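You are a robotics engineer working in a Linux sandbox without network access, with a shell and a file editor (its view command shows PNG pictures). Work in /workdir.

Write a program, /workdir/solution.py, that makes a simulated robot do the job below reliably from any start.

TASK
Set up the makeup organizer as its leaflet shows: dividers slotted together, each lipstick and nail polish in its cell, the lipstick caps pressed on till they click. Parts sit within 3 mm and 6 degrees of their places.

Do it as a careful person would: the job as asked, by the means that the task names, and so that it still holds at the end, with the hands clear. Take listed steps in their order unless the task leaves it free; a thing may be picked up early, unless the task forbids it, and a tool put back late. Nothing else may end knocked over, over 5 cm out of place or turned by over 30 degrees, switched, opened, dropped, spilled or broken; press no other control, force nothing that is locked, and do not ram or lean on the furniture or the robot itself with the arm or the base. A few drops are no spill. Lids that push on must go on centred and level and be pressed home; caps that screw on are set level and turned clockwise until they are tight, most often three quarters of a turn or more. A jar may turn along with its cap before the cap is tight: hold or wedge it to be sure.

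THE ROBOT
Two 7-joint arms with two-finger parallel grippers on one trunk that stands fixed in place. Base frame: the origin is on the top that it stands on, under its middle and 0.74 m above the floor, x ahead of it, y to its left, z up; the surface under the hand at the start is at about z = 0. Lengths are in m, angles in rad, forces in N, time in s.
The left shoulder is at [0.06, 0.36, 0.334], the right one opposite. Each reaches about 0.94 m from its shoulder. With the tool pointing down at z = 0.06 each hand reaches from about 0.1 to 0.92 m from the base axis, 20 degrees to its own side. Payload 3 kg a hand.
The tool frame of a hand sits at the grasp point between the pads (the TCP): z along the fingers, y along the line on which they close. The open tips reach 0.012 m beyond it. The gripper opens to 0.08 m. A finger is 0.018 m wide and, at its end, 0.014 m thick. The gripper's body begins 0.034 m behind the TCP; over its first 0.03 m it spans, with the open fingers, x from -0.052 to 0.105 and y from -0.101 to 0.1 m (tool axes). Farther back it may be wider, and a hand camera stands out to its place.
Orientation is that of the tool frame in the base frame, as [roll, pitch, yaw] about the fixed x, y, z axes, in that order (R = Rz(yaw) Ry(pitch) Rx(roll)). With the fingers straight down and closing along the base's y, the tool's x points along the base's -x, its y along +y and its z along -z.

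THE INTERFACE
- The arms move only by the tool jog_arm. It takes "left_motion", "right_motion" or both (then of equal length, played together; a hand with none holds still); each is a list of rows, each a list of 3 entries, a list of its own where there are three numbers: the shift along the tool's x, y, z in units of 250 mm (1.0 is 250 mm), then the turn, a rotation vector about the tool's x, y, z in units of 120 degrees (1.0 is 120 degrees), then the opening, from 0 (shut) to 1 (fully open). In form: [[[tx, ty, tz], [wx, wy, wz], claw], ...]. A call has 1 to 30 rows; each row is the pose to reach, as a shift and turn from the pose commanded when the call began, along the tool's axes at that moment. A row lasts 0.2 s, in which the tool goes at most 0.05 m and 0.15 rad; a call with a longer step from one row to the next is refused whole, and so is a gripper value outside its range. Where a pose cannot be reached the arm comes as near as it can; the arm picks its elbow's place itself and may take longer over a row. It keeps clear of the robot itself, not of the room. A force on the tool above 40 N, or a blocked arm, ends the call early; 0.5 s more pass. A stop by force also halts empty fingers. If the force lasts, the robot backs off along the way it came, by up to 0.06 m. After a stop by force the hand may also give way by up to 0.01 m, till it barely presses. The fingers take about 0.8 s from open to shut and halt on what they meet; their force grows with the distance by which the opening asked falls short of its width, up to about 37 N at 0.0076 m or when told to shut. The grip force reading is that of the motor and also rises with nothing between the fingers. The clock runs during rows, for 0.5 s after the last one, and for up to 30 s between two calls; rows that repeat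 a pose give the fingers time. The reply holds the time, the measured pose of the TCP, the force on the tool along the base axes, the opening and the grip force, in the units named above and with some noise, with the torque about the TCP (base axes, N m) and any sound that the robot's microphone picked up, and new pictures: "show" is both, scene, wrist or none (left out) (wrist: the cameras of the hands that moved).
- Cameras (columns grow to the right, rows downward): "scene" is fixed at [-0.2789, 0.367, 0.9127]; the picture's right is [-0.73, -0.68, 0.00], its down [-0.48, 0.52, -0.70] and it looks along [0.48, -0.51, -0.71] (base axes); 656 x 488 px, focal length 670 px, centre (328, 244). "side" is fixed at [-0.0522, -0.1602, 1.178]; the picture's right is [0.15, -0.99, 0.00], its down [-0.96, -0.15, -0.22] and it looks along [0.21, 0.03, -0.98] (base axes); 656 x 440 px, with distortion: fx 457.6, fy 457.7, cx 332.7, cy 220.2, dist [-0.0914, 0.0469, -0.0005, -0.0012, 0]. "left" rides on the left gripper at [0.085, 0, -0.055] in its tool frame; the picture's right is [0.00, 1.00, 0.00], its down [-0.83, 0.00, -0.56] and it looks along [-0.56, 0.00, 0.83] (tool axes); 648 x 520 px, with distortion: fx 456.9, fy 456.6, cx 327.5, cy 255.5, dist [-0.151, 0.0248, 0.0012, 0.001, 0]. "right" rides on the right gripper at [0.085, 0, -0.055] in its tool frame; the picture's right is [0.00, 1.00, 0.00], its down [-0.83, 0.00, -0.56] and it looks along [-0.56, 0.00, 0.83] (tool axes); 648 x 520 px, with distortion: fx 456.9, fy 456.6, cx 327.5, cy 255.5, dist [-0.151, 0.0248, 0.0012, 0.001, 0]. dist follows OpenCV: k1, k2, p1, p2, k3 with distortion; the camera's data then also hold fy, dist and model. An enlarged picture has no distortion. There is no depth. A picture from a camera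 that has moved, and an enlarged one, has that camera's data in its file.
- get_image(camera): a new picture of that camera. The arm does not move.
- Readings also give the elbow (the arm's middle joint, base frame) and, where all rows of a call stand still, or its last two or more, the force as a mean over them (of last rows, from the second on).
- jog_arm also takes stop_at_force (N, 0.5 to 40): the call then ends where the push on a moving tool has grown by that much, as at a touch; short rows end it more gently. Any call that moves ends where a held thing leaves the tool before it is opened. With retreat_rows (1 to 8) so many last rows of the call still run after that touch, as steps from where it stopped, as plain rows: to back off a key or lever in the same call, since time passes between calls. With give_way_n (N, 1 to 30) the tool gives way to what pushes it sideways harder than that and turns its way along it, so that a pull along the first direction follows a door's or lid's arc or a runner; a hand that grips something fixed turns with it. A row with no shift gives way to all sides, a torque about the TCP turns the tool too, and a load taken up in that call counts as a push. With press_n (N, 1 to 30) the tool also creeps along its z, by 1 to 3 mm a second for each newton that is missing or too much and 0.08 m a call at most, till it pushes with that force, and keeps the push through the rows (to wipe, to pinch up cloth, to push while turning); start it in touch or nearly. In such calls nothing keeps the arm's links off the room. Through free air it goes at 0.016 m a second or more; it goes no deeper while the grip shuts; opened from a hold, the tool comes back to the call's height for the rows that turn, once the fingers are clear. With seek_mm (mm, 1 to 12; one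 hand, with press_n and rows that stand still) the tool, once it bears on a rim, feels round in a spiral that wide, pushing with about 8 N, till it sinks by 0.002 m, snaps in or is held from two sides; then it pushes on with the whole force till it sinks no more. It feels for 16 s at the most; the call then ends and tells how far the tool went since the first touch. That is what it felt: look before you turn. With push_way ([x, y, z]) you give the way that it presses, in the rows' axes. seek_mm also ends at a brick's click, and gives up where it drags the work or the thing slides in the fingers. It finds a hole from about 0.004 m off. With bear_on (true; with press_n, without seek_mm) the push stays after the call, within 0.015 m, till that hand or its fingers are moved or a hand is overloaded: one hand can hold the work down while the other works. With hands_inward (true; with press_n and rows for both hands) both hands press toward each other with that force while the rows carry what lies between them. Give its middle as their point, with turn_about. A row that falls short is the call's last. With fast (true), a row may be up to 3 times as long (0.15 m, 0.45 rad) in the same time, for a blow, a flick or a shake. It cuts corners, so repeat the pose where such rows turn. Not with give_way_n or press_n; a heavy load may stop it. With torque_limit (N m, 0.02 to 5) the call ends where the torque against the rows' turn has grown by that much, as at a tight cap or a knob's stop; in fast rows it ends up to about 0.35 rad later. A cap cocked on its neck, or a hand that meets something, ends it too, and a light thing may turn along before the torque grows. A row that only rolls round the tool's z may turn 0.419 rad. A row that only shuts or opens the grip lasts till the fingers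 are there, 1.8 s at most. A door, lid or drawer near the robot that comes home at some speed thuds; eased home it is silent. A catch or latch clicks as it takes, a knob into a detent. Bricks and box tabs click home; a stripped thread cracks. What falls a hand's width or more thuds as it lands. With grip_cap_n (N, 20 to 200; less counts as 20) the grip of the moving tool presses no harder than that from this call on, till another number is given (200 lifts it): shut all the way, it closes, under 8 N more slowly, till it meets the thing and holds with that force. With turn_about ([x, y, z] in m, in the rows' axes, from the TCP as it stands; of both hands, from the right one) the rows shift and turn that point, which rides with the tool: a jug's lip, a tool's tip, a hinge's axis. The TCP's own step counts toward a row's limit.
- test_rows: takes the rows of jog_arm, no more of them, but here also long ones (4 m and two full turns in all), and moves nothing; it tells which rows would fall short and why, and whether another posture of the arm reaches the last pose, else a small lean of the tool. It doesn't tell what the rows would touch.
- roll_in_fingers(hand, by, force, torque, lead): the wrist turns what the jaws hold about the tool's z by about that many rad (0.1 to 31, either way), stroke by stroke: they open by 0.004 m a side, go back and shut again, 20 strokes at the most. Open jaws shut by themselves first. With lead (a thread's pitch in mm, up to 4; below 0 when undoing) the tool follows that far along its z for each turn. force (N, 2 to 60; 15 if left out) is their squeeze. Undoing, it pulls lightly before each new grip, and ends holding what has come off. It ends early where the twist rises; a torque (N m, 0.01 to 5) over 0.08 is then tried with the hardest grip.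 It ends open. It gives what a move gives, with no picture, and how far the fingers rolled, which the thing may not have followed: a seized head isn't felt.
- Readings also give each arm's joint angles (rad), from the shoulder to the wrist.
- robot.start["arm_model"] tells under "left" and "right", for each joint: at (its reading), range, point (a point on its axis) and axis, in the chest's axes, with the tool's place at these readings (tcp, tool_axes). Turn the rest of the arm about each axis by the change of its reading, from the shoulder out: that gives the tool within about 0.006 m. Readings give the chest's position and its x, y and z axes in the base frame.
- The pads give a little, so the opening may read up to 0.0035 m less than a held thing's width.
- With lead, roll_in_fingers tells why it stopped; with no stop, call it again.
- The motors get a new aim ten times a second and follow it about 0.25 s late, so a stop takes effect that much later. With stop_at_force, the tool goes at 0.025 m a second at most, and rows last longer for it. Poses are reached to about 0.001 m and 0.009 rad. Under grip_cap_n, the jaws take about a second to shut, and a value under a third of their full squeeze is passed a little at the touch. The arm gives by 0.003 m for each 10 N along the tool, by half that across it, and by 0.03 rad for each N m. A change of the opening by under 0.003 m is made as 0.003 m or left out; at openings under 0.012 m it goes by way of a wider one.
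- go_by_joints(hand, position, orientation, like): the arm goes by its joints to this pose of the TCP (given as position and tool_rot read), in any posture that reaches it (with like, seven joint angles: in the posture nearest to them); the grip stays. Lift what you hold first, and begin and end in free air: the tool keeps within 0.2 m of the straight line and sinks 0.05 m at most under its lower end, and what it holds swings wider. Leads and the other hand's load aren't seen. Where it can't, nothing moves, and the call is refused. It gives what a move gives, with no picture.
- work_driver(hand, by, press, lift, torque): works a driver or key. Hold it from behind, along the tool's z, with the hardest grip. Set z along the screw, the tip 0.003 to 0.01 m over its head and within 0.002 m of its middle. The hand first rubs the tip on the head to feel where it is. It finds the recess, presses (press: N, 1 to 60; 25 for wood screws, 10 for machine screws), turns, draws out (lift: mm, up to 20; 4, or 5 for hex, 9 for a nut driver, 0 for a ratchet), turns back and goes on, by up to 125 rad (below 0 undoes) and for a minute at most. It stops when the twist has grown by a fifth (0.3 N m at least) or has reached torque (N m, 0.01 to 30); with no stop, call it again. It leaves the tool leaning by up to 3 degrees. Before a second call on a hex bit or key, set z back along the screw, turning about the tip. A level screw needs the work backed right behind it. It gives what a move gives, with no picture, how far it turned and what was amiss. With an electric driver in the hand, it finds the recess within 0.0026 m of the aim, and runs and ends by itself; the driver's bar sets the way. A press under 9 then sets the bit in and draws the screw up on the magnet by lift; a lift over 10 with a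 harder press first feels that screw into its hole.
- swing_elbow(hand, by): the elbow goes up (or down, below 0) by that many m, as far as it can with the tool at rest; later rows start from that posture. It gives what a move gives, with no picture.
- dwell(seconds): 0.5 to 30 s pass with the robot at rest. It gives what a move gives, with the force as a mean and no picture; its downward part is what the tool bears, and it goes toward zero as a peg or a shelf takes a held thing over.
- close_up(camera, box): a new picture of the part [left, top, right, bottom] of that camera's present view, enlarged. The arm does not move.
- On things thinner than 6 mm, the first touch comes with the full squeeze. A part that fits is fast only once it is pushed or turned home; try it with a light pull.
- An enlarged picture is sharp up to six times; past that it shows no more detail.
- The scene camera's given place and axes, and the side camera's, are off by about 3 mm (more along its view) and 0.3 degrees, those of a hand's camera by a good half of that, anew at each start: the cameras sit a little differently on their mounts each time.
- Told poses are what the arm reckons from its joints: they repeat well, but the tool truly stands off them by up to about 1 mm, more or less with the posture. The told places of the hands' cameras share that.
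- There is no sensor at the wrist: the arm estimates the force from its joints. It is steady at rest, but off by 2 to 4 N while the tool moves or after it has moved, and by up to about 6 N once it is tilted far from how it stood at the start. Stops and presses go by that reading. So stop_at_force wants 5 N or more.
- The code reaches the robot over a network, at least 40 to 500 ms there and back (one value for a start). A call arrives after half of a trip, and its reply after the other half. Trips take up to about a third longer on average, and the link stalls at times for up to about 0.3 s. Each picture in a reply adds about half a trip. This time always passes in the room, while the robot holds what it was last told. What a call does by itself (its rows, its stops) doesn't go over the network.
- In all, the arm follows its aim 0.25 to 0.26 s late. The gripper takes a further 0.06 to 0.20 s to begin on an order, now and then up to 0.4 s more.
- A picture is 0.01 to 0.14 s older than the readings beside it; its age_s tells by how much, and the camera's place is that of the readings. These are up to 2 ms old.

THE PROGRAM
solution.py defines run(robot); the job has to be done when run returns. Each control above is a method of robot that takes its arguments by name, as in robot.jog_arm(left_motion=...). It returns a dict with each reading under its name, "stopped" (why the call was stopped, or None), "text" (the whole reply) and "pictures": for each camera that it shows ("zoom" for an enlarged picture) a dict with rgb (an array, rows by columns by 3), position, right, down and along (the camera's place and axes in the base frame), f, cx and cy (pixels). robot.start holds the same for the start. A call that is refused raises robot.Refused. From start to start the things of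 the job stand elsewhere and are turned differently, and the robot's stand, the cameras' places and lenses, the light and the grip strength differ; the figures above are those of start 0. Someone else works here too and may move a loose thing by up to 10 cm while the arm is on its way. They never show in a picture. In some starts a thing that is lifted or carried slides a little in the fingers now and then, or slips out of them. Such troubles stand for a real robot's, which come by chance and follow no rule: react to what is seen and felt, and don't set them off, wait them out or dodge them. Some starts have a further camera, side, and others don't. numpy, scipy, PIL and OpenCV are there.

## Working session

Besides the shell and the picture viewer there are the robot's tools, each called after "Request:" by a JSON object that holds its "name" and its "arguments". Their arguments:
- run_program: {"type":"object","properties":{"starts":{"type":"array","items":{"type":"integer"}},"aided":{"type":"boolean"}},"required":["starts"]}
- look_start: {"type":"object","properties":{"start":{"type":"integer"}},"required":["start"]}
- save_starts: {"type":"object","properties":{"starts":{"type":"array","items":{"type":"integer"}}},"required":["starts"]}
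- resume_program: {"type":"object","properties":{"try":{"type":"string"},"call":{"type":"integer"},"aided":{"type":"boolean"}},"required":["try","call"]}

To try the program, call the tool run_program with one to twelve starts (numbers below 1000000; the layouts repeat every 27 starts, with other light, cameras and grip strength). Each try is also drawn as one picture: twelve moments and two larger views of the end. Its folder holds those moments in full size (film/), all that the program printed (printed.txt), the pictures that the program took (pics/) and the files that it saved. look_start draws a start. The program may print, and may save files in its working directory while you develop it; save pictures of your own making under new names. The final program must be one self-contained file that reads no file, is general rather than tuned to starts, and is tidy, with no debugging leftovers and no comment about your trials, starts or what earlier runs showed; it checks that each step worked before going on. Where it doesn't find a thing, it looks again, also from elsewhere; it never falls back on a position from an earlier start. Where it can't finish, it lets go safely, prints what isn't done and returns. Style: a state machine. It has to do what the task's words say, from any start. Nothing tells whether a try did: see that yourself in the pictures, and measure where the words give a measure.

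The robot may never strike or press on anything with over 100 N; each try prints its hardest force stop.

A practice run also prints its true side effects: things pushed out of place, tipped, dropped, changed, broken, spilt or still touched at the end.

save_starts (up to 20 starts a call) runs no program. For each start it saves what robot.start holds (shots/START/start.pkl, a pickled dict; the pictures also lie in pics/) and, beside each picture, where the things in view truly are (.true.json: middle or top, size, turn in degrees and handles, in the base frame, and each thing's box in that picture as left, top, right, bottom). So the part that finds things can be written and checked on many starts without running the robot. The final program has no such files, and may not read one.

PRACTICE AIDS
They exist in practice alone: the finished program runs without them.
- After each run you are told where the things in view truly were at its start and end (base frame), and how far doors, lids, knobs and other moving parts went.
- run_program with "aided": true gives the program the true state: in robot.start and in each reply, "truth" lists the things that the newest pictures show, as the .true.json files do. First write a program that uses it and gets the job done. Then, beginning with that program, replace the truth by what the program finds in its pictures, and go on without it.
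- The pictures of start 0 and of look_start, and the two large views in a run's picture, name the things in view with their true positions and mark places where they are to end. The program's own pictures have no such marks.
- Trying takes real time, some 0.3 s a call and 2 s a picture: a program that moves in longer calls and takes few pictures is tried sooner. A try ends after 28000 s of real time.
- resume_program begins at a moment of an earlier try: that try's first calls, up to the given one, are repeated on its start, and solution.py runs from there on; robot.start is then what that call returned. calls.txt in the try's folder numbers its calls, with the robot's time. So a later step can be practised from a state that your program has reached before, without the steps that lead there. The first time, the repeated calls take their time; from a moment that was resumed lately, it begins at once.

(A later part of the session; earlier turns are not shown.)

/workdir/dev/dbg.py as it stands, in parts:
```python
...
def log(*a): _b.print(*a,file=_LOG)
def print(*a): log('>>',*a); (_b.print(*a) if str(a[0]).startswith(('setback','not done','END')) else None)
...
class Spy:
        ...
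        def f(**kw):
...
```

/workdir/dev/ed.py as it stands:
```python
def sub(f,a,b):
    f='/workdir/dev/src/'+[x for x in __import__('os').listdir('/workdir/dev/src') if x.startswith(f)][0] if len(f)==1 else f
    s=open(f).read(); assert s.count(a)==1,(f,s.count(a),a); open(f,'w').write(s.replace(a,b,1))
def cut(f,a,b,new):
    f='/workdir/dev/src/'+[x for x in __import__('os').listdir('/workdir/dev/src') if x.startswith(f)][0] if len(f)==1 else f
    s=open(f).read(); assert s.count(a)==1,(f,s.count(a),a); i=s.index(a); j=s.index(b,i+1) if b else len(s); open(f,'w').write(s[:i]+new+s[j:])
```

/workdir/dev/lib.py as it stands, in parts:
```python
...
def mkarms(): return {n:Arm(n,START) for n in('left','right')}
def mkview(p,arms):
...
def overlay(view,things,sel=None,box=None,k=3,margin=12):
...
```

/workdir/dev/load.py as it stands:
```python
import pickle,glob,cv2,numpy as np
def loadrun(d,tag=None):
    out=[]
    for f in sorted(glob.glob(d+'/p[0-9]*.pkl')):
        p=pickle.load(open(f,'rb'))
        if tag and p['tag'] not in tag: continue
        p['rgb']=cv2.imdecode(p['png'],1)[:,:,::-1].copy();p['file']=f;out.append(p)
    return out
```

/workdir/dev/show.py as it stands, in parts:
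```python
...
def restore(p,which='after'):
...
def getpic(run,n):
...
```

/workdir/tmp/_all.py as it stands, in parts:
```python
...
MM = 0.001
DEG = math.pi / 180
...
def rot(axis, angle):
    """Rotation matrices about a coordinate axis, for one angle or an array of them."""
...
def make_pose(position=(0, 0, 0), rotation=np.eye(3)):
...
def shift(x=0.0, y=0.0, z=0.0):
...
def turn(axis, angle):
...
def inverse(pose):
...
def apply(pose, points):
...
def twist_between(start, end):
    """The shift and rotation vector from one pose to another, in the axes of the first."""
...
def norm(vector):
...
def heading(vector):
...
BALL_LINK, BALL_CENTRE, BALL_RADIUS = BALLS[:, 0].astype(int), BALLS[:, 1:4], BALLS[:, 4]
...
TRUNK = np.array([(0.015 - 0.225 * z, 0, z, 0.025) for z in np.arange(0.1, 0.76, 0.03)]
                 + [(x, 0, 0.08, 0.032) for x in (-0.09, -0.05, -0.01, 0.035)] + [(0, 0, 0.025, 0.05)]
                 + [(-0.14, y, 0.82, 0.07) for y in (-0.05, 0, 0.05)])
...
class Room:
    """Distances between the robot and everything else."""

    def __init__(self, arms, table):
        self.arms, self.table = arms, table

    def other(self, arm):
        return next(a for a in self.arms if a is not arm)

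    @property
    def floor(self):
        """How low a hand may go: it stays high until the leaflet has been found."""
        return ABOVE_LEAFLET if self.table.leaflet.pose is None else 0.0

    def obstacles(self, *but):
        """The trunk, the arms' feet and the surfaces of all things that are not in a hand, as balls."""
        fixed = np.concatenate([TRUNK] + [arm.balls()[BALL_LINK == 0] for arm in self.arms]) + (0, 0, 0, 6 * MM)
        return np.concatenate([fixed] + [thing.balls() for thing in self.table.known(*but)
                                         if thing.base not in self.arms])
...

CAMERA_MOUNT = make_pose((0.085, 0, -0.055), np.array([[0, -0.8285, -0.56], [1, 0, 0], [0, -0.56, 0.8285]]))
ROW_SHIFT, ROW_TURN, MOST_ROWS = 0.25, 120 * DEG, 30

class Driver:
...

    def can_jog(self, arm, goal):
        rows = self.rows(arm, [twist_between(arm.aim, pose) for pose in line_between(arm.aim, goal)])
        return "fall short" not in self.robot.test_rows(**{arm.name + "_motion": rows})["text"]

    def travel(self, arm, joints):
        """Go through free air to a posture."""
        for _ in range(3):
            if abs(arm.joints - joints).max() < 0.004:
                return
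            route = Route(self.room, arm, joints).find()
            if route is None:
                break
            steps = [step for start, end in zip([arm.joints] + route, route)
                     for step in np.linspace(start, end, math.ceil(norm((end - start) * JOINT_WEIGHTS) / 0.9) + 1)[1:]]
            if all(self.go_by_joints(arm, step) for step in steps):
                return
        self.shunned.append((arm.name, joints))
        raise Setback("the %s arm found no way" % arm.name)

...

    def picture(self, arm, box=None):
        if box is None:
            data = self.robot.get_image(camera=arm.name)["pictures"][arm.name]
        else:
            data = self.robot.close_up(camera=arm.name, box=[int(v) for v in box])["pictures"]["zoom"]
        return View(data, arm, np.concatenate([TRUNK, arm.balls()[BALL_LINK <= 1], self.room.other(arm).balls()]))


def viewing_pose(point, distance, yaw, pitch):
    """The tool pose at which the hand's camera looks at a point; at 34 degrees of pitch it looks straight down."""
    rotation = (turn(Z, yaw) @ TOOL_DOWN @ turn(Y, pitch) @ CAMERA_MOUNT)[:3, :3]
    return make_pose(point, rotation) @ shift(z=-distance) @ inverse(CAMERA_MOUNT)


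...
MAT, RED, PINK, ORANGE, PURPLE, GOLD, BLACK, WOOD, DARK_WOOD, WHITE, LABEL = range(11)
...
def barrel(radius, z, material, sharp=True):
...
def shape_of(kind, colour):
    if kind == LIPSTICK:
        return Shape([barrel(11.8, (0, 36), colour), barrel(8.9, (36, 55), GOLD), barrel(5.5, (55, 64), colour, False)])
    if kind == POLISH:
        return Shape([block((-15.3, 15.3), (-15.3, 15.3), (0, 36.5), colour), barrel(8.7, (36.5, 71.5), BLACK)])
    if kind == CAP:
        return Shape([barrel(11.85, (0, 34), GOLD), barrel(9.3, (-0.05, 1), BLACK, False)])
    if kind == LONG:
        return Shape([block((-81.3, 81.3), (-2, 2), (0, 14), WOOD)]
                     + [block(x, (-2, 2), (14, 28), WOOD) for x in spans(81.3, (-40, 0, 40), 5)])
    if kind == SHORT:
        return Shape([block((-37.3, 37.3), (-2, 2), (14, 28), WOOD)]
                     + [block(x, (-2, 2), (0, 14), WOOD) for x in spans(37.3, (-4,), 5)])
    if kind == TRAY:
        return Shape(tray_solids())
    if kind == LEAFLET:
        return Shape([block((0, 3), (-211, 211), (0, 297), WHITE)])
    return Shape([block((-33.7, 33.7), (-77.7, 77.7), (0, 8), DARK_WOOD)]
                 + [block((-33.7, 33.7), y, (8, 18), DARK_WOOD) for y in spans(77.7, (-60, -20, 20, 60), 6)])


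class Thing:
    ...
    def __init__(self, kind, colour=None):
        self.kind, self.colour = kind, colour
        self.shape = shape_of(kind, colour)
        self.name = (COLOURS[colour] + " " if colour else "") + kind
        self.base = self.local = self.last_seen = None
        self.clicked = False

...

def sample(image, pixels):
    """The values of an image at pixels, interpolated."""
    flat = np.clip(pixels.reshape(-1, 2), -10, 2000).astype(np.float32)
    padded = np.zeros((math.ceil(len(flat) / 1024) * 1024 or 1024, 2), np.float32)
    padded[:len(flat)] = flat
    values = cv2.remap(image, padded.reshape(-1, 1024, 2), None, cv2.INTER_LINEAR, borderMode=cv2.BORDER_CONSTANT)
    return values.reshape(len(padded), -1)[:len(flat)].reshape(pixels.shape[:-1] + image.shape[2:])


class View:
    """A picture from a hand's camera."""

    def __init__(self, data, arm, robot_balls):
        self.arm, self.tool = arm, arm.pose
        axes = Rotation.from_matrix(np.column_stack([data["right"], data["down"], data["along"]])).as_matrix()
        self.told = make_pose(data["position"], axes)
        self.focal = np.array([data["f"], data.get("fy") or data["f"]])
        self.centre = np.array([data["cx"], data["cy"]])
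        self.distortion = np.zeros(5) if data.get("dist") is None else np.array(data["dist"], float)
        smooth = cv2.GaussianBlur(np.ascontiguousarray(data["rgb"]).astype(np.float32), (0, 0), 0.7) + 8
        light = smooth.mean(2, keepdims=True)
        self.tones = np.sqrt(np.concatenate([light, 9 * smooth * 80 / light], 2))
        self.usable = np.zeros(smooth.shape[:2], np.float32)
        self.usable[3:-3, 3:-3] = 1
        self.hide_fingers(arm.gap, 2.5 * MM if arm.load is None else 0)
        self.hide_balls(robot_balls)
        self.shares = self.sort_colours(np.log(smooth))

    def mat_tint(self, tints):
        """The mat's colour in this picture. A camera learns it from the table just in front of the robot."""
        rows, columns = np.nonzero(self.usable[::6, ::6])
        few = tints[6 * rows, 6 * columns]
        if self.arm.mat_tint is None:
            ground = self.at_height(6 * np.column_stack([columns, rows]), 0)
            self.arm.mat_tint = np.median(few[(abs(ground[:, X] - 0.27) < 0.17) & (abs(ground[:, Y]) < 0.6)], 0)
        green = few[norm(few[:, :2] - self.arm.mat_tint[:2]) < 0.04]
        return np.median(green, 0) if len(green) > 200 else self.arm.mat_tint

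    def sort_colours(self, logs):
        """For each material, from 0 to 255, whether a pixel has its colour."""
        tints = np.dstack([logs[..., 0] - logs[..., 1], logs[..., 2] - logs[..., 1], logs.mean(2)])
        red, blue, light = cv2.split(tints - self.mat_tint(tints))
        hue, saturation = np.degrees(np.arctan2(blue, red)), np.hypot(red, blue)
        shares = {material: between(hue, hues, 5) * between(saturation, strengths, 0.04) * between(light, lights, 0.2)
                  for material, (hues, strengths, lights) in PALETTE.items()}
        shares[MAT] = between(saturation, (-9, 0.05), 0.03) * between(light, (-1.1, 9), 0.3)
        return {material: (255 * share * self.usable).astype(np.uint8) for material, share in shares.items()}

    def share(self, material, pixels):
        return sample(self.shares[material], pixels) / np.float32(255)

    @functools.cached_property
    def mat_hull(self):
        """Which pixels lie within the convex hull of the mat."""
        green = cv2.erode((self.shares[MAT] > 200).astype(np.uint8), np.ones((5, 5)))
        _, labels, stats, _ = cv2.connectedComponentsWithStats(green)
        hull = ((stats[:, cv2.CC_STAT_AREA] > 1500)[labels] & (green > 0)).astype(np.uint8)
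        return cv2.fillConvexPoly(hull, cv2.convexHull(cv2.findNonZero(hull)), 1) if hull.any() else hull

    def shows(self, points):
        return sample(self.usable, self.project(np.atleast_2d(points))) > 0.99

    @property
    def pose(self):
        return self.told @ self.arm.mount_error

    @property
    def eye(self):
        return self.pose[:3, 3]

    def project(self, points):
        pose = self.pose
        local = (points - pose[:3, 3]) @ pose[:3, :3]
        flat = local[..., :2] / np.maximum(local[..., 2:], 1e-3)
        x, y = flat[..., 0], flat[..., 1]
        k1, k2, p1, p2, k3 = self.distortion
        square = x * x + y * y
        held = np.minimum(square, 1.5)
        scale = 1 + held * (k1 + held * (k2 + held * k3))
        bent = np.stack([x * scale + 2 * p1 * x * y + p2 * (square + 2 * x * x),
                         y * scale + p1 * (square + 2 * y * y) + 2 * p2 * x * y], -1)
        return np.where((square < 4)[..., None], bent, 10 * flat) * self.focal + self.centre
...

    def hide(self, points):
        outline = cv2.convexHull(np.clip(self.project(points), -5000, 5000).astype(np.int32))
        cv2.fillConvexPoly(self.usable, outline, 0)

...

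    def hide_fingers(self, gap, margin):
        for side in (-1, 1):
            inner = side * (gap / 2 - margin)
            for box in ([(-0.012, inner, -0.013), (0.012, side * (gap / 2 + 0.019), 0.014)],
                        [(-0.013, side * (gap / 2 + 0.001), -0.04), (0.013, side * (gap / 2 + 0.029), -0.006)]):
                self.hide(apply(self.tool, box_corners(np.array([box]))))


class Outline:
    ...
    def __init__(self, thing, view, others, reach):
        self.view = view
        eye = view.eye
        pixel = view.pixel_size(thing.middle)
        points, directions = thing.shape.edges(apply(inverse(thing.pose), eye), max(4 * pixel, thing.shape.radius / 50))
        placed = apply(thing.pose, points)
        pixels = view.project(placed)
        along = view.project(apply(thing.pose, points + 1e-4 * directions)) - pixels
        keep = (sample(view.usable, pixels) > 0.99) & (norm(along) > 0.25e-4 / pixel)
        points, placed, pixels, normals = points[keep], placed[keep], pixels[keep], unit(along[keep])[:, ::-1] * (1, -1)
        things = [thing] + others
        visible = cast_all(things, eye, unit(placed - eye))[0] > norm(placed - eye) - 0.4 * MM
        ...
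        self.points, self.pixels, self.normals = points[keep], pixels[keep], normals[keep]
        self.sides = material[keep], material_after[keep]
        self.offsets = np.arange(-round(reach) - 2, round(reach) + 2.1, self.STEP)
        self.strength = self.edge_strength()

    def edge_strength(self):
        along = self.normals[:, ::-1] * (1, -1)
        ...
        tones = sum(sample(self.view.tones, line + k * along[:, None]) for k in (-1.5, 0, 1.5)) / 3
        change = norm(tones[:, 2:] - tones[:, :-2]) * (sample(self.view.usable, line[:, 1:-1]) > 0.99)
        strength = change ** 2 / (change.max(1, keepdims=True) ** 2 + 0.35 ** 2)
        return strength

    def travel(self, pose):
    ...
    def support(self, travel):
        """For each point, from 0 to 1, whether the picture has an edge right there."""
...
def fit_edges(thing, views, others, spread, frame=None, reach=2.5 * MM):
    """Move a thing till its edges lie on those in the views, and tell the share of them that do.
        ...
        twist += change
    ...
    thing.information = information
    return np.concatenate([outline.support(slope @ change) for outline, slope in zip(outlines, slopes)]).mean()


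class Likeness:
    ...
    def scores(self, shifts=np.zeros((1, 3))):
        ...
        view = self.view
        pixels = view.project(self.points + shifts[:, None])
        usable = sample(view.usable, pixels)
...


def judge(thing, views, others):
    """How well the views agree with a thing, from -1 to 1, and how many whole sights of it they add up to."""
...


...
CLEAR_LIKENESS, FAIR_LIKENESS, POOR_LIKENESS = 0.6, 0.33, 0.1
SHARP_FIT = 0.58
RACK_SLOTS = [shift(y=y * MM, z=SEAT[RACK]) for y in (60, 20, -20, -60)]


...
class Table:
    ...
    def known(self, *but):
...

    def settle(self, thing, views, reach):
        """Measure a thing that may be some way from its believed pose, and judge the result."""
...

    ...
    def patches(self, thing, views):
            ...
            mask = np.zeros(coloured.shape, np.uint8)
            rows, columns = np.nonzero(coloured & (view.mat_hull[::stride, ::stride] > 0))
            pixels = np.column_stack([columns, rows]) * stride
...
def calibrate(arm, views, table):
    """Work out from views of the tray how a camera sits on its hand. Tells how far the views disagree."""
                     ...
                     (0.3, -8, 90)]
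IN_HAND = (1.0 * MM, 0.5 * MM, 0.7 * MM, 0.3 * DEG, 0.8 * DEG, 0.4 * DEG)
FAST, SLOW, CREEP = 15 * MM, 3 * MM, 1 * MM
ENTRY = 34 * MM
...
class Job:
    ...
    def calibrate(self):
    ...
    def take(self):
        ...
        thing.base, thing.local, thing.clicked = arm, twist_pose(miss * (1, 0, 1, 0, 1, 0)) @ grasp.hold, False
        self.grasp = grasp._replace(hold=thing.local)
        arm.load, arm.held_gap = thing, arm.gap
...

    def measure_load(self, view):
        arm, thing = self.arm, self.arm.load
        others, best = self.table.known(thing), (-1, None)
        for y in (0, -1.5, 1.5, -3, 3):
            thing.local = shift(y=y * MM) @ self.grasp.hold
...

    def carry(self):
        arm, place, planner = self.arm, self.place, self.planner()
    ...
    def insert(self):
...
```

View /workdir/tmp/m.png

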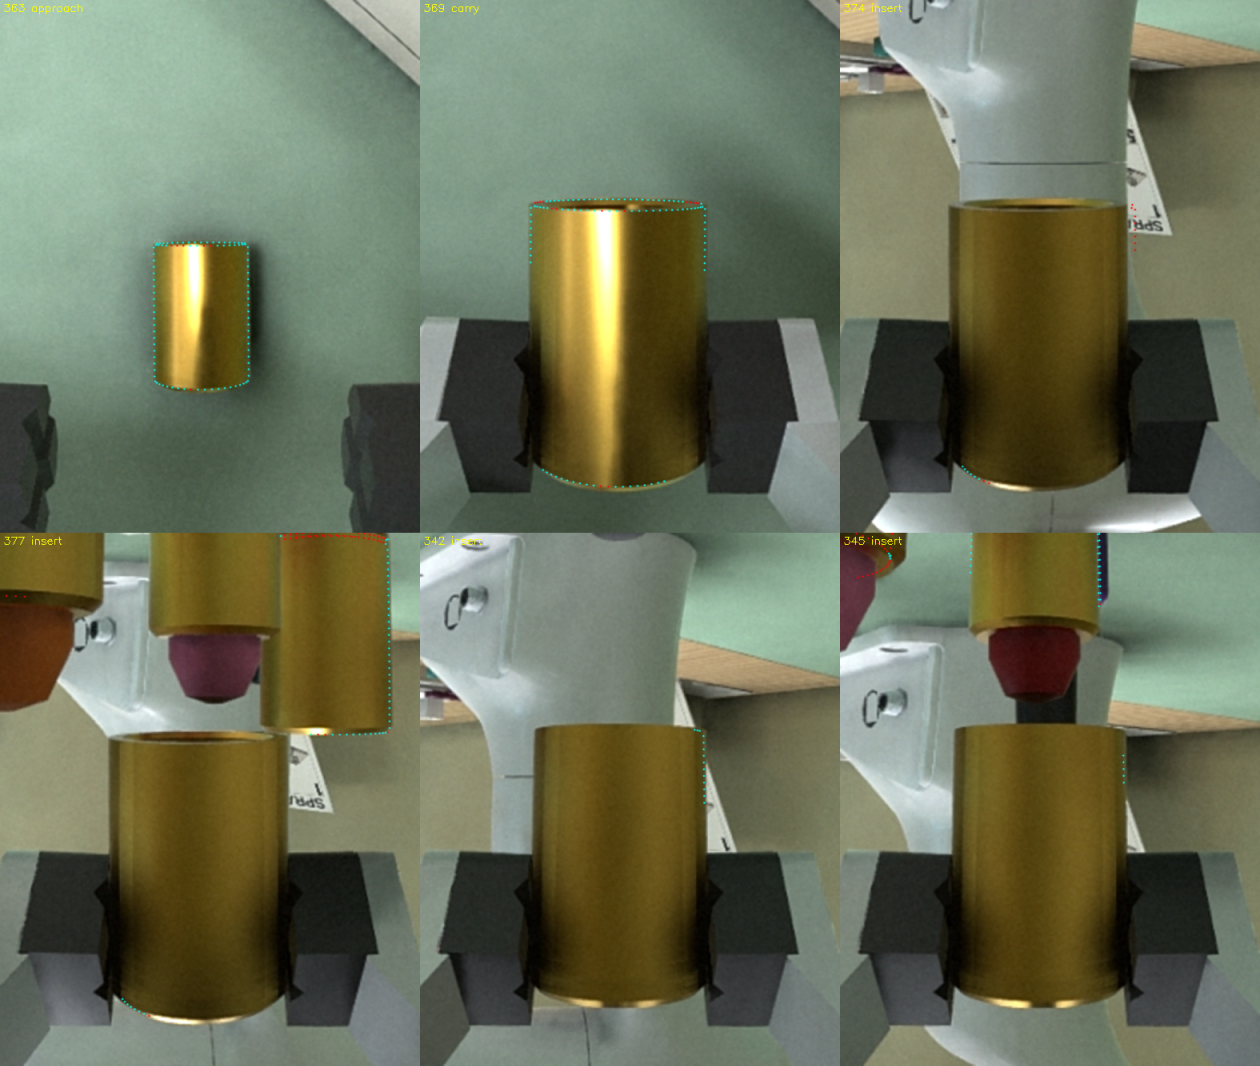

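```bash
cd /workdir/dev && cat > /tmp/e.py <<'EOF'
from ed import *
sub('c','''CAMERA_MOUNT = make_pose((0.085, 0, -0.055), np.array([[0, -0.8285, -0.56], [1, 0, 0], [0, -0.56, 0.8285]]))
''','''CAMERA_MOUNT = shift(0.085, 0, -0.055) @ turn(Y, -34.2 * DEG) @ turn(Z, 90 * DEG)
''')
cut('c','    def can_jog','    def travel','')
cut('c','    def picture(self','def viewing_pose','''    def picture(self, arm):
        data = self.robot.get_image(camera=arm.name)["pictures"][arm.name]
        return View(data, arm, np.concatenate([TRUNK, arm.balls()[BALL_LINK <= 1], self.room.other(arm).balls()]))


''')
cut('e','class View:','    def mat_tint','''class View:
    """A picture from a hand's camera.

    The camera's place is reckoned from the tool's, so that what it sees and where the hand goes agree.
    For each pixel, `free` tells how far the sight is not blocked by the robot itself.
    """

    FAR = 20.0

    def __init__(self, data, arm, robot_balls):
        self.arm, self.tool = arm, arm.pose
        self.focal = np.array([data["f"], data.get("fy") or data["f"]])
        self.centre = np.array([data["cx"], data["cy"]])
        self.distortion = np.zeros(5) if data.get("dist") is None else np.array(data["dist"], float)
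        smooth = cv2.GaussianBlur(np.ascontiguousarray(data["rgb"]).astype(np.float32), (0, 0), 0.7) + 8
        light = smooth.mean(2, keepdims=True)
        self.tones = np.sqrt(np.concatenate([light, 9 * smooth * 80 / light], 2))
        self.free = np.full(smooth.shape[:2], self.FAR, np.float32)
        self.hide_balls(robot_balls)
        self.hide_fingers(arm.gap, 2 * MM if arm.load is None else 0)
        cv2.rectangle(self.free, (0, 0), np.subtract(self.free.shape[::-1], 1), 0, 5)
        self.shares = self.sort_colours(np.log(smooth))

''')
sub('e','np.nonzero(self.usable[::6, ::6])','np.nonzero(self.free[::6, ::6] == self.FAR)')
sub('e','(255 * share * self.usable).astype','(255 * share).astype')
cut('e','    @functools.cached_property\n    def mat_hull','    @property\n    def eye','''    @functools.cached_property
    def over_mat(self):
        """Which pixels lie within the convex hull of the mat and show nothing of the robot."""
        clear = self.free == self.FAR
        green = cv2.erode(((self.shares[MAT] > 200) & clear).astype(np.uint8), np.ones((5, 5)))
        _, labels, stats, _ = cv2.connectedComponentsWithStats(green)
        hull = ((stats[:, cv2.CC_STAT_AREA] > 1500)[labels] & (green > 0)).astype(np.uint8)
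        if hull.any():
            cv2.fillConvexPoly(hull, cv2.convexHull(cv2.findNonZero(hull)), 1)
        return clear & (hull > 0)

    def is_free(self, pixels, distances):
        return sample(self.free, pixels, cv2.INTER_NEAREST) > distances

    def shows(self, points):
        points = np.atleast_2d(points)
        return self.is_free(self.project(points), norm(points - self.eye))

    @property
    def pose(self):
        return self.tool @ CAMERA_MOUNT @ self.arm.mount_error

''')
sub('e','def sample(image, pixels):','def sample(image, pixels, method=cv2.INTER_LINEAR):')
sub('e','None, cv2.INTER_LINEAR, borderMode','None, method, borderMode')
sub('e','The values of an image at pixels, interpolated.','The values of an image at pixels; beyond its edges they are zero.')
cut('e','    def hide(self, points):','    def hide_fingers','''    def hide(self, points, distance=0.0):
        outline = cv2.convexHull(np.clip(self.project(points), -5000, 5000).round().astype(np.int32))
        cv2.fillConvexPoly(self.free, outline, distance)

    def hide_balls(self, balls):
        pose = self.pose
        rim = rot(Z, np.arange(10) * math.pi / 5)[..., X] @ pose[:3, :3].T
        balls = balls[(balls[:, :3] - pose[:3, 3]) @ pose[:3, Z] > balls[:, 3] + 0.03]
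        distances = norm(balls[:, :3] - pose[:3, 3]) - balls[:, 3]
        for k in np.argsort(-distances):
            self.hide(balls[k, :3] + rim * balls[k, 3] * 1.1, distances[k])

''')
sub('e','keep = (sample(view.usable, pixels) > 0.99) & (norm(along)','keep = view.shows(placed) & (norm(along)')
sub('e','''        self.sides = material[keep], material_after[keep]
''','')
sub('e','self.strength = self.edge_strength()','self.strength = self.edge_strength(norm(placed[keep] - eye))')
sub('e','def edge_strength(self):','def edge_strength(self, distances):')
sub('e','''(sample(self.view.usable, line[:, 1:-1]) > 0.99)
        strength = change ** 2 / (change.max(1, keepdims=True) ** 2 + 0.35 ** 2)
        return strength
''','''self.view.is_free(line[:, 1:-1], distances[:, None])
        return change ** 2 / (change.max(1, keepdims=True) ** 2 + 0.35 ** 2)
''')
sub('e','''    return np.concatenate([outline.support(slope @ change) for outline, slope in zip(outlines, slopes)]).mean()
''','''    support = np.concatenate([outline.support(slope @ change) for outline, slope in zip(outlines, slopes)])
    upright = np.concatenate([abs(outline.normals[:, X]) > 0.7 for outline in outlines])
    return np.mean([support[these].sum() / max(4, these.sum()) for these in (upright, ~upright)])
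''')
cut('e','        pixels = view.project(self.points + shifts[:, None])','def judge','''        points = self.points + shifts[:, None]
        pixels = view.project(points)
        shown = view.is_free(pixels, norm(points - view.eye))
        evidence = np.zeros(shown.shape)
        for material, behind in set(zip(self.materials, self.behind)):
            these = (self.materials == material) & (self.behind == behind)
            if material < 0:
                evidence[:, these] = -view.share(self.main, pixels[:, these])
            else:
                own = view.share(material, pixels[:, these])
                bare = np.maximum(view.share(MAT, pixels[:, these]), view.share(behind, pixels[:, these]))
                evidence[:, these] = 0.1 + 0.9 * own - 1.1 * (1 - own) * bare
        return (evidence * shown).sum(1), shown[:, self.materials >= 0].sum(1)


''')
sub('f','coloured & (view.mat_hull[::stride, ::stride] > 0)','coloured & view.over_mat[::stride, ::stride]')
EOF
PYTHONPATH=. python3 /tmp/e.py; grep -n "usable\|told\|mat_hull" src/*.py *.py | cut -c1-140; cat t14.py; python3 - <<'EOF'
import sys; sys.path.insert(0,'/workdir/dev')
from lib import *
print(CAMERA_MOUNT)
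EOF
```

```text
src/b_arm.py:73:    """One arm's kinematics, and what it was last told."""
col.py:17:        m=m.reshape(px.shape[:2]).astype(np.uint8); ok=(cv2.erode(m,np.ones((3,3)))==cv2.dilate(m,np.ones((3,3))))&(v.usable[::2,:
dims.py:18:    base={'t':[t.pose for t in things],'a':[a.mount_error for a in arms],'v':[v.told for v in views]}
dims.py:26:        for v,b in zip(views,base['v']): v.told=b@twist_pose(X_[k]);k+=1
t17.py:7:    th=Thing(RACK); g=a.gap*500; th.shape=Shape([block((-9,9),(s*g,s*(g+8)),(-8,12),BLACK) for s in (-1,1)]); th.pose=a.pose; v.usa
t19.py:8:    told=make_pose(p['position'],Rotation.from_matrix(np.column_stack([p['right'],p['down'],p['along']])).as_matrix())
t19.py:10:    D[a.name].append(np.r_[(told[:3,3]-nom[:3,3])*1e3,Rotation.from_matrix(told[:3,:3]@nom[:3,:3].T).as_rotvec()/DEG,twist_between
t9.py:31:        mine=[v for v in vs if sample(v.usable,v.project(t.middle[None]))[0]>.9 and v.pixel_size(t.middle)<0.7*MM]
from lib import *
S=np.array([1e3,1e3,1e3,57.3,57.3,57.3])
for st,run,tag in ((1,'007','cal'),(1,'006','tray'),(8,'006','tray'),(17,'006','tray')):
    arms=mkarms(); T=Table(); T.tray.pose=truth_things(ALLT[st])[0].pose; p0=T.tray.pose
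    vs=[mkview(p,arms) for p in loadrun('../runs/%s_start%d'%(run,st),[tag])]
    for n,a in arms.items():
        V=[v for v in vs if v.arm is a]; t=time.time(); T.tray.pose=p0
        e=calibrate(a,V,T); print(st,run,n,len(V),'%.2fmm %.1fs'%(e*1e3,time.time()-t),twist_between(np.eye(4),a.mount_error)*S,twist_between(p0,T.tray.pose)*S)
[[ 0.    -0.827 -0.562  0.085]
 [ 1.     0.     0.     0.   ]
 [ 0.    -0.562  0.827 -0.055]
 [ 0.     0.     0.     1.   ]]
```

```bash
cd /workdir/dev && cat > /tmp/e.py <<'EOF'
from ed import *
sub('f','''SHARP_FIT = 0.58
''','''SHARP_FIT = 0.58
IN_HAND = (1.5 * MM, 0.5 * MM, 1.5 * MM, 0.3 * DEG, 2 * DEG, 0.4 * DEG)
''')
sub('f','''    def settle(self, thing, views, reach):''','''    def measure_held(self, thing, view):
        """Measure how a thing sits in the fingers, where it may have swung or slid. Tells how sharp the fit is."""
        def doubt(local):
            slip = twist_between(np.eye(4), local @ inverse(hold))
            return 12 * norm(slip[:3]) + 0.3 * norm(slip[3:])

        tool, hold, others = thing.base.pose, thing.local, self.known(thing)
        down = -tool[Z, :3] * (1, 0, 1)
        starts = [shift(*down * slide * MM) @ turn(Y, side * swing * DEG) @ hold for slide in (0, 2.5, 5, 8, 11)
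                  for swing in (0, 4, 8, 13, 19, 26) for side in ((-1, 1) if swing else (1,))]
        best = (0.0, 0.0, hold)
        for thing.local in sorted(starts, key=doubt):
            if best[0] > 0.85 - doubt(thing.local):
                break
            support = fit_edges(thing, [view], others, IN_HAND, tool, 1.8 * MM)
            best = max(best, (support - doubt(thing.local), support, thing.local), key=lambda fit: fit[0])
        thing.local = best[2]
        return best[1]

    def settle(self, thing, views, reach):''')
cut('h','    def measure_load(self, view):','    def carry','''    def measure_load(self, view):
        return self.table.measure_held(self.arm.load, view)

''')
sub('h','''IN_HAND = (1.0 * MM, 0.5 * MM, 0.7 * MM, 0.3 * DEG, 0.8 * DEG, 0.4 * DEG)
''','')
EOF
PYTHONPATH=. python3 /tmp/e.py; cat > t20.py <<'EOF'
from show import *
S=np.array([1e3,1e3,1e3,57.3,57.3,57.3])
def allpics(run):
    return [int(f[-8:-4]) for f in sorted(glob.glob('/workdir/runs/%s*/p*.pkl'%run))]
def recal(run):
    arms=mkarms(); vs=[]
    for n in allpics(run):
        p=getpic(run,n)
        if p['tag'] not in('survey','calibrate'): break
        v=mkview(p,arms); last=p
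        if p['tag']=='calibrate': vs.append(v)
    T=restore(last)[0]
    for n,a in arms.items():
        e=calibrate(a,[v for v in vs if v.arm is a],T); print(n,'%.2fmm'%(e*1e3),twist_between(np.eye(4),a.mount_error)*S,T.tray.middle*1e3,heading(T.tray.pose[:3,0])/DEG)
    return {n:a.mount_error for n,a in arms.items()}
if __name__=='__main__':
  run=sys.argv[1]; M=recal(run); hold=None
  for n in allpics(run):
    p=getpic(run,n)
    if p['tag']=='approach': hold=None
    if p['tag'] not in('carry','insert') or n>int(sys.argv[2]): continue
    for k in M: p['before']['arms'][k]=(M[k],)+p['before']['arms'][k][1:]
    T,v,arms=restore(p,'before'); a=v.arm; th=a.load
    if hold is not None: th.local=hold
    t0=time.time(); s=T.measure_held(th,v); hold=th.local
    c=[t for t in p['truth'] if t['name']==th.name]
    t=min(c,key=lambda t:norm(np.array(t['centre'])-th.middle)) if c else None
    print(n,p['tag'][0],a.name[0],th.name[-9:],'s=%.2f %.1fs'%(s,time.time()-t0),(apply(th.local,th.shape.middle)*1e3).round(1),t and ((apply(th.local,th.shape.middle)-apply(inverse(a.pose),t['centre']))*1e3).round(1),'tilt %.1f'%(math.acos(th.pose[2,2])/DEG),t and t['tilt'])
EOF
python3 t20.py 013_start4 160; python3 t20.py 013_start2 380
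```

```text
left 0.49mm [-0.337 -0.364  0.019 -0.117  0.115 -0.035] [384.642 -90.138  16.117] 40.34121475657999
right 0.72mm [-0.743 -0.706 -1.646 -0.183  0.106  0.26 ] [383.734 -90.441  15.329] 40.30679795378002
91 c r g divider s=0.83 0.1s [-21.5   0.2  13.5] [0.2 1.4 0.5] tilt 1.1 0
93 i r g divider s=0.92 0.0s [-22.    0.2  14.4] [1.  0.1 1.3] tilt 1.4 1
96 i r g divider s=0.83 0.1s [-22.1   0.2  15. ] [-0.1  1.1  1.9] tilt 0.3 1
117 c r t divider s=0.84 0.0s [17.8  0.1 14.9] [-0.8 -0.3  1.1] tilt 0.5 1
119 i r t divider s=0.76 0.7s [16.5  0.2 19.4] [-1.6  0.8  3.7] tilt 4.3 4
122 i r t divider s=0.79 0.2s [16.6  0.2 19. ] [-1.6  1.1  2.4] tilt 5.3 5
142 c r t divider s=0.80 0.2s [17.6  0.1 15.1] [-1.5 -0.   1.4] tilt 0.8 1
144 i r t divider s=0.77 0.4s [17.   0.2 16.3] [-1.5  1.5  2.7] tilt 0.9 1
147 i r t divider s=0.77 0.3s [17.3  0.2 15.6] [-0.9  1.1  1.9] tilt 0.8 0
155 c r t divider s=0.76 0.9s [18.9  0.1 17.8] [-0.5  1.   4.6] tilt 5.1 1
157 i r t divider s=0.77 0.5s [16.5  0.2 18.1] [-2.5  0.4  4.9] tilt 2.8 2
160 i r t divider s=0.77 0.5s [16.7  0.2 16.9] [-2.1  0.8  3.4] tilt 1.2 1
left 0.42mm [-1.25   0.217 -1.065  0.014  0.02  -0.064] [298.701 -43.767  16.07 ] 81.41646642733669
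right 0.66mm [ 0.458 -2.393  0.792 -0.215  0.224 -0.35 ] [299.204 -43.727  15.991] 81.60689560858991
92 c l g divider s=0.83 0.1s [-21.8   0.1  12. ] [ 0.4 -0.3 -1.3] tilt 1.9 0
94 i l g divider s=0.90 0.0s [-22.4   0.1  13.5] [-0.1  0.5 -0.2] tilt 1.5 0
97 i l g divider s=0.85 0.0s [-22.4   0.1  14.3] [-0.2  0.6  1.2] tilt 0.6 1
115 c l t divider s=0.84 0.1s [18.7  0.  15.3] [-0.9 -0.3  0.8] tilt 0.5 0
117 i l t divider s=0.81 0.1s [18.6  0.  15.8] [-0.8 -0.   0.6] tilt 0.1 0
120 i l t divider s=0.82 0.1s [18.5 -0.  15.8] [-1.  -0.2  0.7] tilt 0.4 1
146 c r t divider s=0.75 0.5s [15.2 -0.2 15.7] [-0.9 -0.5  0.1] tilt 0.3 1
149 i r t divider s=0.83 0.1s [14.7 -0.2 15.9] [-1.5  0.   1.4] tilt 1.1 0
152 i r t divider s=0.86 0.0s [14.9 -0.2 15.4] [-1.7  0.8  0.8] tilt 0.6 1
159 c r t divider s=0.84 0.2s [16.8 -0.2 16.8] [0.5 0.6 2. ] tilt 1.8 1
161 i r t divider s=0.85 0.1s [15.  -0.2 17. ] [-0.9 -0.   2.6] tilt 0.8 0
164 i r t divider s=0.87 0.0s [14.6 -0.2 16.4] [-1.3  0.1  1.2] tilt 1.2 1
183 c r t divider s=0.84 0.1s [18.9 -0.2 15.3] [ 0.   1.  -0.3] tilt 0.6 0
185 i r t divider s=0.81 0.1s [18.8 -0.2 15.7] [ 0.3 -0.1  0.9] tilt 0.7 0
188 i r t divider s=0.84 0.0s [18.7 -0.2 15.8] [ 0.2 -0.2  1.3] tilt 0.2 1
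207 c r  lipstick s=0.91 0.0s [-2.7  0.3 20.1] [ 0.5 -0.1 -0.2] tilt 0.6 1
210 i r  lipstick s=0.91 0.0s [-2.2  0.3 19.6] [ 0.5  0.6 -0.6] tilt 0.8 0
213 i r  lipstick s=0.86 0.0s [-0.9  0.3 18.4] [ 1.6 -0.1 -2.1] tilt 1.5 0
234 c l  lipstick s=0.79 0.1s [ 9.  0. 19.] [-1.1  0.5  0.4] tilt 0.7 0
238 i l  lipstick s=0.77 0.2s [ 9.6  0.  18.4] [-0.4  0.3 -0.2] tilt 0.9 0
241 i l  lipstick s=0.83 0.1s [10.5 -0.2 17.4] [ 1.6  0.3 -0.7] tilt 2.0 0
259 c r  lipstick s=0.93 0.0s [ 2.4 -0.2 21. ] [-0.8 -0.3  0.6] tilt 0.5 0
264 i r  lipstick s=0.87 0.0s [ 3.7 -0.  19.9] [ 1.9  0.9 -1. ] tilt 0.8 1
267 i r  lipstick s=0.90 0.0s [ 4.7 -0.  18.8] [ 3.1  0.4 -1.4] tilt 0.9 0
285 c r  lipstick s=0.58 0.4s [-18.    0.3  16.8] [-3.1  0.2  3. ] tilt 1.5 1
289 i r  lipstick s=0.57 0.6s [-21.9   0.   20.1] [-6.9 -0.5  6.1] tilt 0.5 0
292 i r  lipstick s=0.72 0.5s [-24.1  -0.1  22.1] [-9.4 -0.9  7.9] tilt 1.1 0
309 c r  lipstick s=0.80 0.1s [-1.2  0.5 20.6] [ 0.5 -0.5 -1.2] tilt 1.8 1
311 i r  lipstick s=0.83 0.0s [-0.8  0.4 20.2] [ 1.  -0.4 -0.7] tilt 1.8 1
314 i r  lipstick s=0.79 0.2s [-0.3  0.4 19.8] [ 1.9 -1.4 -1.1] tilt 1.2 1
338 c r stick cap s=0.95 0.0s [ 5.5  0.  12.6] [ 0.7  0.1 -0.3] tilt 89.3 90
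342 i r stick cap s=0.90 0.0s [ 4.7 -0.  13.6] [ 0.5  0.6 -0.5] tilt 0.7 1
345 i r stick cap s=0.88 0.0s [ 4.6 -0.1 13.6] [ 0.3 -0.   0.6] tilt 1.7 1
369 c r stick cap s=0.87 0.0s [ 5.3 -0.2 11.9] [0.5 0.6 1. ] tilt 89.6 90
374 i r stick cap s=0.87 0.0s [ 5.2 -0.2 12. ] [-0.2  0.7  1.2] tilt 0.3 0
377 i r stick cap s=0.86 0.0s [ 5.5 -0.1 11.9] [0.4 0.2 0.5] tilt 0.7 0
```

```bash
cd /workdir/dev && sed -n 319,333p ../runs/013_start2/calls.txt | tr '\n' ';'; ls ../runs/013_start2 | grep -v "^p0" | tr '\n' ' '; grep -h "heard\|REFUSED\| go_" ../runs/01[23]*/log.txt | cut -c1-220 | head
```

```text
319 617.5 s jog_arm;320 619.0 s jog_arm;321 619.2 s get_image;322 622.3 s jog_arm;323 624.4 s go_by_joints;324 626.5 s go_by_joints;325 627.9 s go_by_joints;326 629.4 s go_by_joints;327 632.1 s jog_arm;328 633.6 s jog_arm;329 636.2 s jog_arm;330 637.7 s go_by_joints;331 639.2 s go_by_joints;332 639.4 s get_image;333 640.5 s jog_arm;calls.txt film film.png log.txt pics printed.txt solution.py     #357 698.1 jog r p[309.7 -108.0 93.4] F[-0.4, -0.1, 3.4] gap 0.0/24 heard: snap | stopped in row 17 (right hand): the force on the tool changed by as much as was asked; the commanded pose now lies on the row's line, 
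```

```bash
cd /workdir/dev && cat > /tmp/e.py <<'EOF'
from ed import *
sub('f','IN_HAND = (1.5 * MM, 0.5 * MM, 1.5 * MM, 0.3 * DEG, 2 * DEG, 0.4 * DEG)','''IN_HAND = (0.6 * MM, 0.5 * MM, 0.5 * MM, 0.3 * DEG, 0.8 * DEG, 0.4 * DEG)
SLIPS = sorted((0.012 * slide + 0.006 * abs(swing), slide * MM, swing * DEG) for slide in (0, 2, 4, 6, 8.5, 11)
               for swing in (0, -3, 3, -6, 6, -10, 10, -15, 15, -20, 20, -26, 26))''')
cut('f','        def doubt(local):','    def settle','''        tool, others = thing.base.pose, self.known(thing)
        down = -tool[Z, :3] * (1, 0, 1)
        best = (0.0, 0.0, thing.hold)
        for doubt, slide, swing in SLIPS:
            if best[0] > 0.85 - doubt:
                break
            thing.local = shift(*down * slide) @ turn(Y, swing) @ thing.hold
            support = fit_edges(thing, [view], others, IN_HAND, tool, 1.5 * MM)
            best = max(best, (support - doubt - 0.04 * (doubt > 0), support, thing.local), key=lambda fit: fit[0])
        score, support, thing.local = best
        if score < support:
            thing.hold = thing.local
        return support

''')
sub('d','self.base = self.local = self.last_seen = None','self.base = self.local = self.hold = self.last_seen = None')
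sub('d','barrel(8.9, (36, 55), GOLD)','barrel(9, (36, 55), GOLD)')
sub('h','self.grasp = grasp._replace(hold=thing.local)','thing.hold = thing.local')
sub('/workdir/dev/t20.py','''    if hold is not None: th.local=hold
    t0=time.time(); s=T.measure_held(th,v); hold=th.local''','''    th.hold=th.local if hold is None else hold; h0=th.hold
    t0=time.time(); s=T.measure_held(th,v); hold=th.hold
    if str(n) in sys.argv[3:]: IMS.append(overlay(v,T.known(T.leaflet),[th],k=900,margin=25))''')
sub('/workdir/dev/t20.py',"t and t['tilt'])","t and t['tilt'],'SLIP'*(hold is not h0))\n  if IMS: cv2.imwrite('/workdir/tmp/m.png',np.hstack([cv2.copyMakeBorder(i,0,910-len(i),0,6,0) for i in IMS]))")
sub('/workdir/dev/t20.py',"if __name__","IMS=[]\nif __name__")
EOF
PYTHONPATH=. python3 /tmp/e.py; python3 t20.py 013_start2 320 | cut -c1-100 | grep -v " r t \| l t "; python3 t20.py 013_start4 160 91 96 117 122 147 155
```

```text
left 0.42mm [-1.25   0.217 -1.065  0.014  0.02  -0.064] [298.701 -43.767  16.07 ] 81.41646642733669
right 0.66mm [ 0.458 -2.393  0.792 -0.215  0.224 -0.35 ] [299.204 -43.727  15.991] 81.60689560858991
92 c l g divider s=0.62 0.7s [-21.5   0.1  13.5] [ 0.7 -0.3  0.2] tilt 0.5 0 
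94 i l g divider s=0.83 0.0s [-21.9   0.1  13.6] [ 0.4  0.5 -0.1] tilt 0.7 0 
97 i l g divider s=0.79 0.1s [-21.7   0.1  13.7] [0.5 0.6 0.5] tilt 0.1 1 
207 c r  lipstick s=0.90 0.0s [-3.3  0.3 20.7] [-0.2 -0.1  0.4] tilt 0.2 1 
210 i r  lipstick s=0.89 0.0s [-3.3  0.3 20.7] [-0.7  0.6  0.5] tilt 0.2 0 
213 i r  lipstick s=0.75 0.2s [-3.2  0.4 20.6] [-0.7  0.   0.2] tilt 0.2 0 
234 c l  lipstick s=0.79 0.1s [ 8.9  0.  19.2] [-1.2  0.5  0.6] tilt 0.4 0 
238 i l  lipstick s=0.74 0.3s [ 9.1  0.  19. ] [-0.9  0.3  0.3] tilt 0.2 0 
241 i l  lipstick s=0.74 0.4s [ 9.5 -0.2 18.7] [0.5 0.3 0.6] tilt 0.2 0 
259 c r  lipstick s=0.90 0.0s [ 1.8 -0.2 21.7] [-1.4 -0.3  1.3] tilt 0.3 0 
264 i r  lipstick s=0.78 0.2s [ 2.2 -0.  21.5] [0.4 0.9 0.6] tilt 0.5 1 
267 i r  lipstick s=0.70 0.6s [ 2.5 -0.  21.2] [0.9 0.4 1. ] tilt 1.0 0 
285 c r  lipstick s=0.60 0.4s [-19.6   0.3  17.9] [-4.7  0.2  4.1] tilt 2.4 1 SLIP
289 i r  lipstick s=0.66 0.6s [-24.    0.1  22.1] [-9.  -0.5  8.1] tilt 1.7 0 SLIP
292 i r  lipstick s=0.74 0.5s [-24.1  -0.1  22.2] [-9.4 -0.9  8. ] tilt 1.7 0 SLIP
309 c r  lipstick s=0.81 0.1s [-1.3  0.5 20.8] [ 0.3 -0.5 -1. ] tilt 1.3 1 
311 i r  lipstick s=0.85 0.0s [-1.3  0.4 20.7] [ 0.5 -0.4 -0.3] tilt 1.2 1 
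314 i r  lipstick s=0.73 0.4s [-1.1  0.5 20.6] [ 1.1 -1.4 -0.3] tilt 0.5 1 
left 0.49mm [-0.337 -0.364  0.019 -0.117  0.115 -0.035] [384.642 -90.138  16.117] 40.34121475657999
right 0.72mm [-0.743 -0.706 -1.646 -0.183  0.106  0.26 ] [383.734 -90.441  15.329] 40.30679795378002
91 c r g divider s=0.72 0.4s [-21.2   0.2  13.5] [0.6 1.4 0.5] tilt 0.6 0 
93 i r g divider s=0.81 0.1s [-21.4   0.2  13.5] [1.6 0.1 0.5] tilt 0.9 1 
96 i r g divider s=0.81 0.1s [-21.3   0.2  13.6] [0.7 1.  0.5] tilt 0.4 1 
117 c r t divider s=0.83 0.0s [18.1  0.1 14.3] [-0.5 -0.3  0.6] tilt 0.5 1 
119 i r t divider s=0.74 1.1s [16.8  0.2 19.2] [-1.3  0.8  3.5] tilt 3.7 4 SLIP
122 i r t divider s=0.77 0.3s [16.6  0.2 19.3] [-1.6  1.1  2.7] tilt 4.9 5 
142 c r t divider s=0.80 0.1s [17.9  0.1 14.3] [-1.2 -0.   0.6] tilt 0.9 1 
144 i r t divider s=0.71 0.7s [17.7  0.1 14.6] [-0.8  1.4  1. ] tilt 1.0 1 
147 i r t divider s=0.77 0.3s [17.8  0.1 14.2] [-0.4  1.   0.5] tilt 1.0 0 
155 c r t divider s=0.66 1.1s [17.6  0.  14. ] [-1.8  1.   0.8] tilt 0.3 1 
157 i r t divider s=0.71 0.7s [17.7  0.1 13.9] [-1.3  0.3  0.7] tilt 0.3 2 
160 i r t divider s=0.77 0.3s [17.8  0.1 13.7] [-1.1  0.8  0.2] tilt 0.3 1 
```

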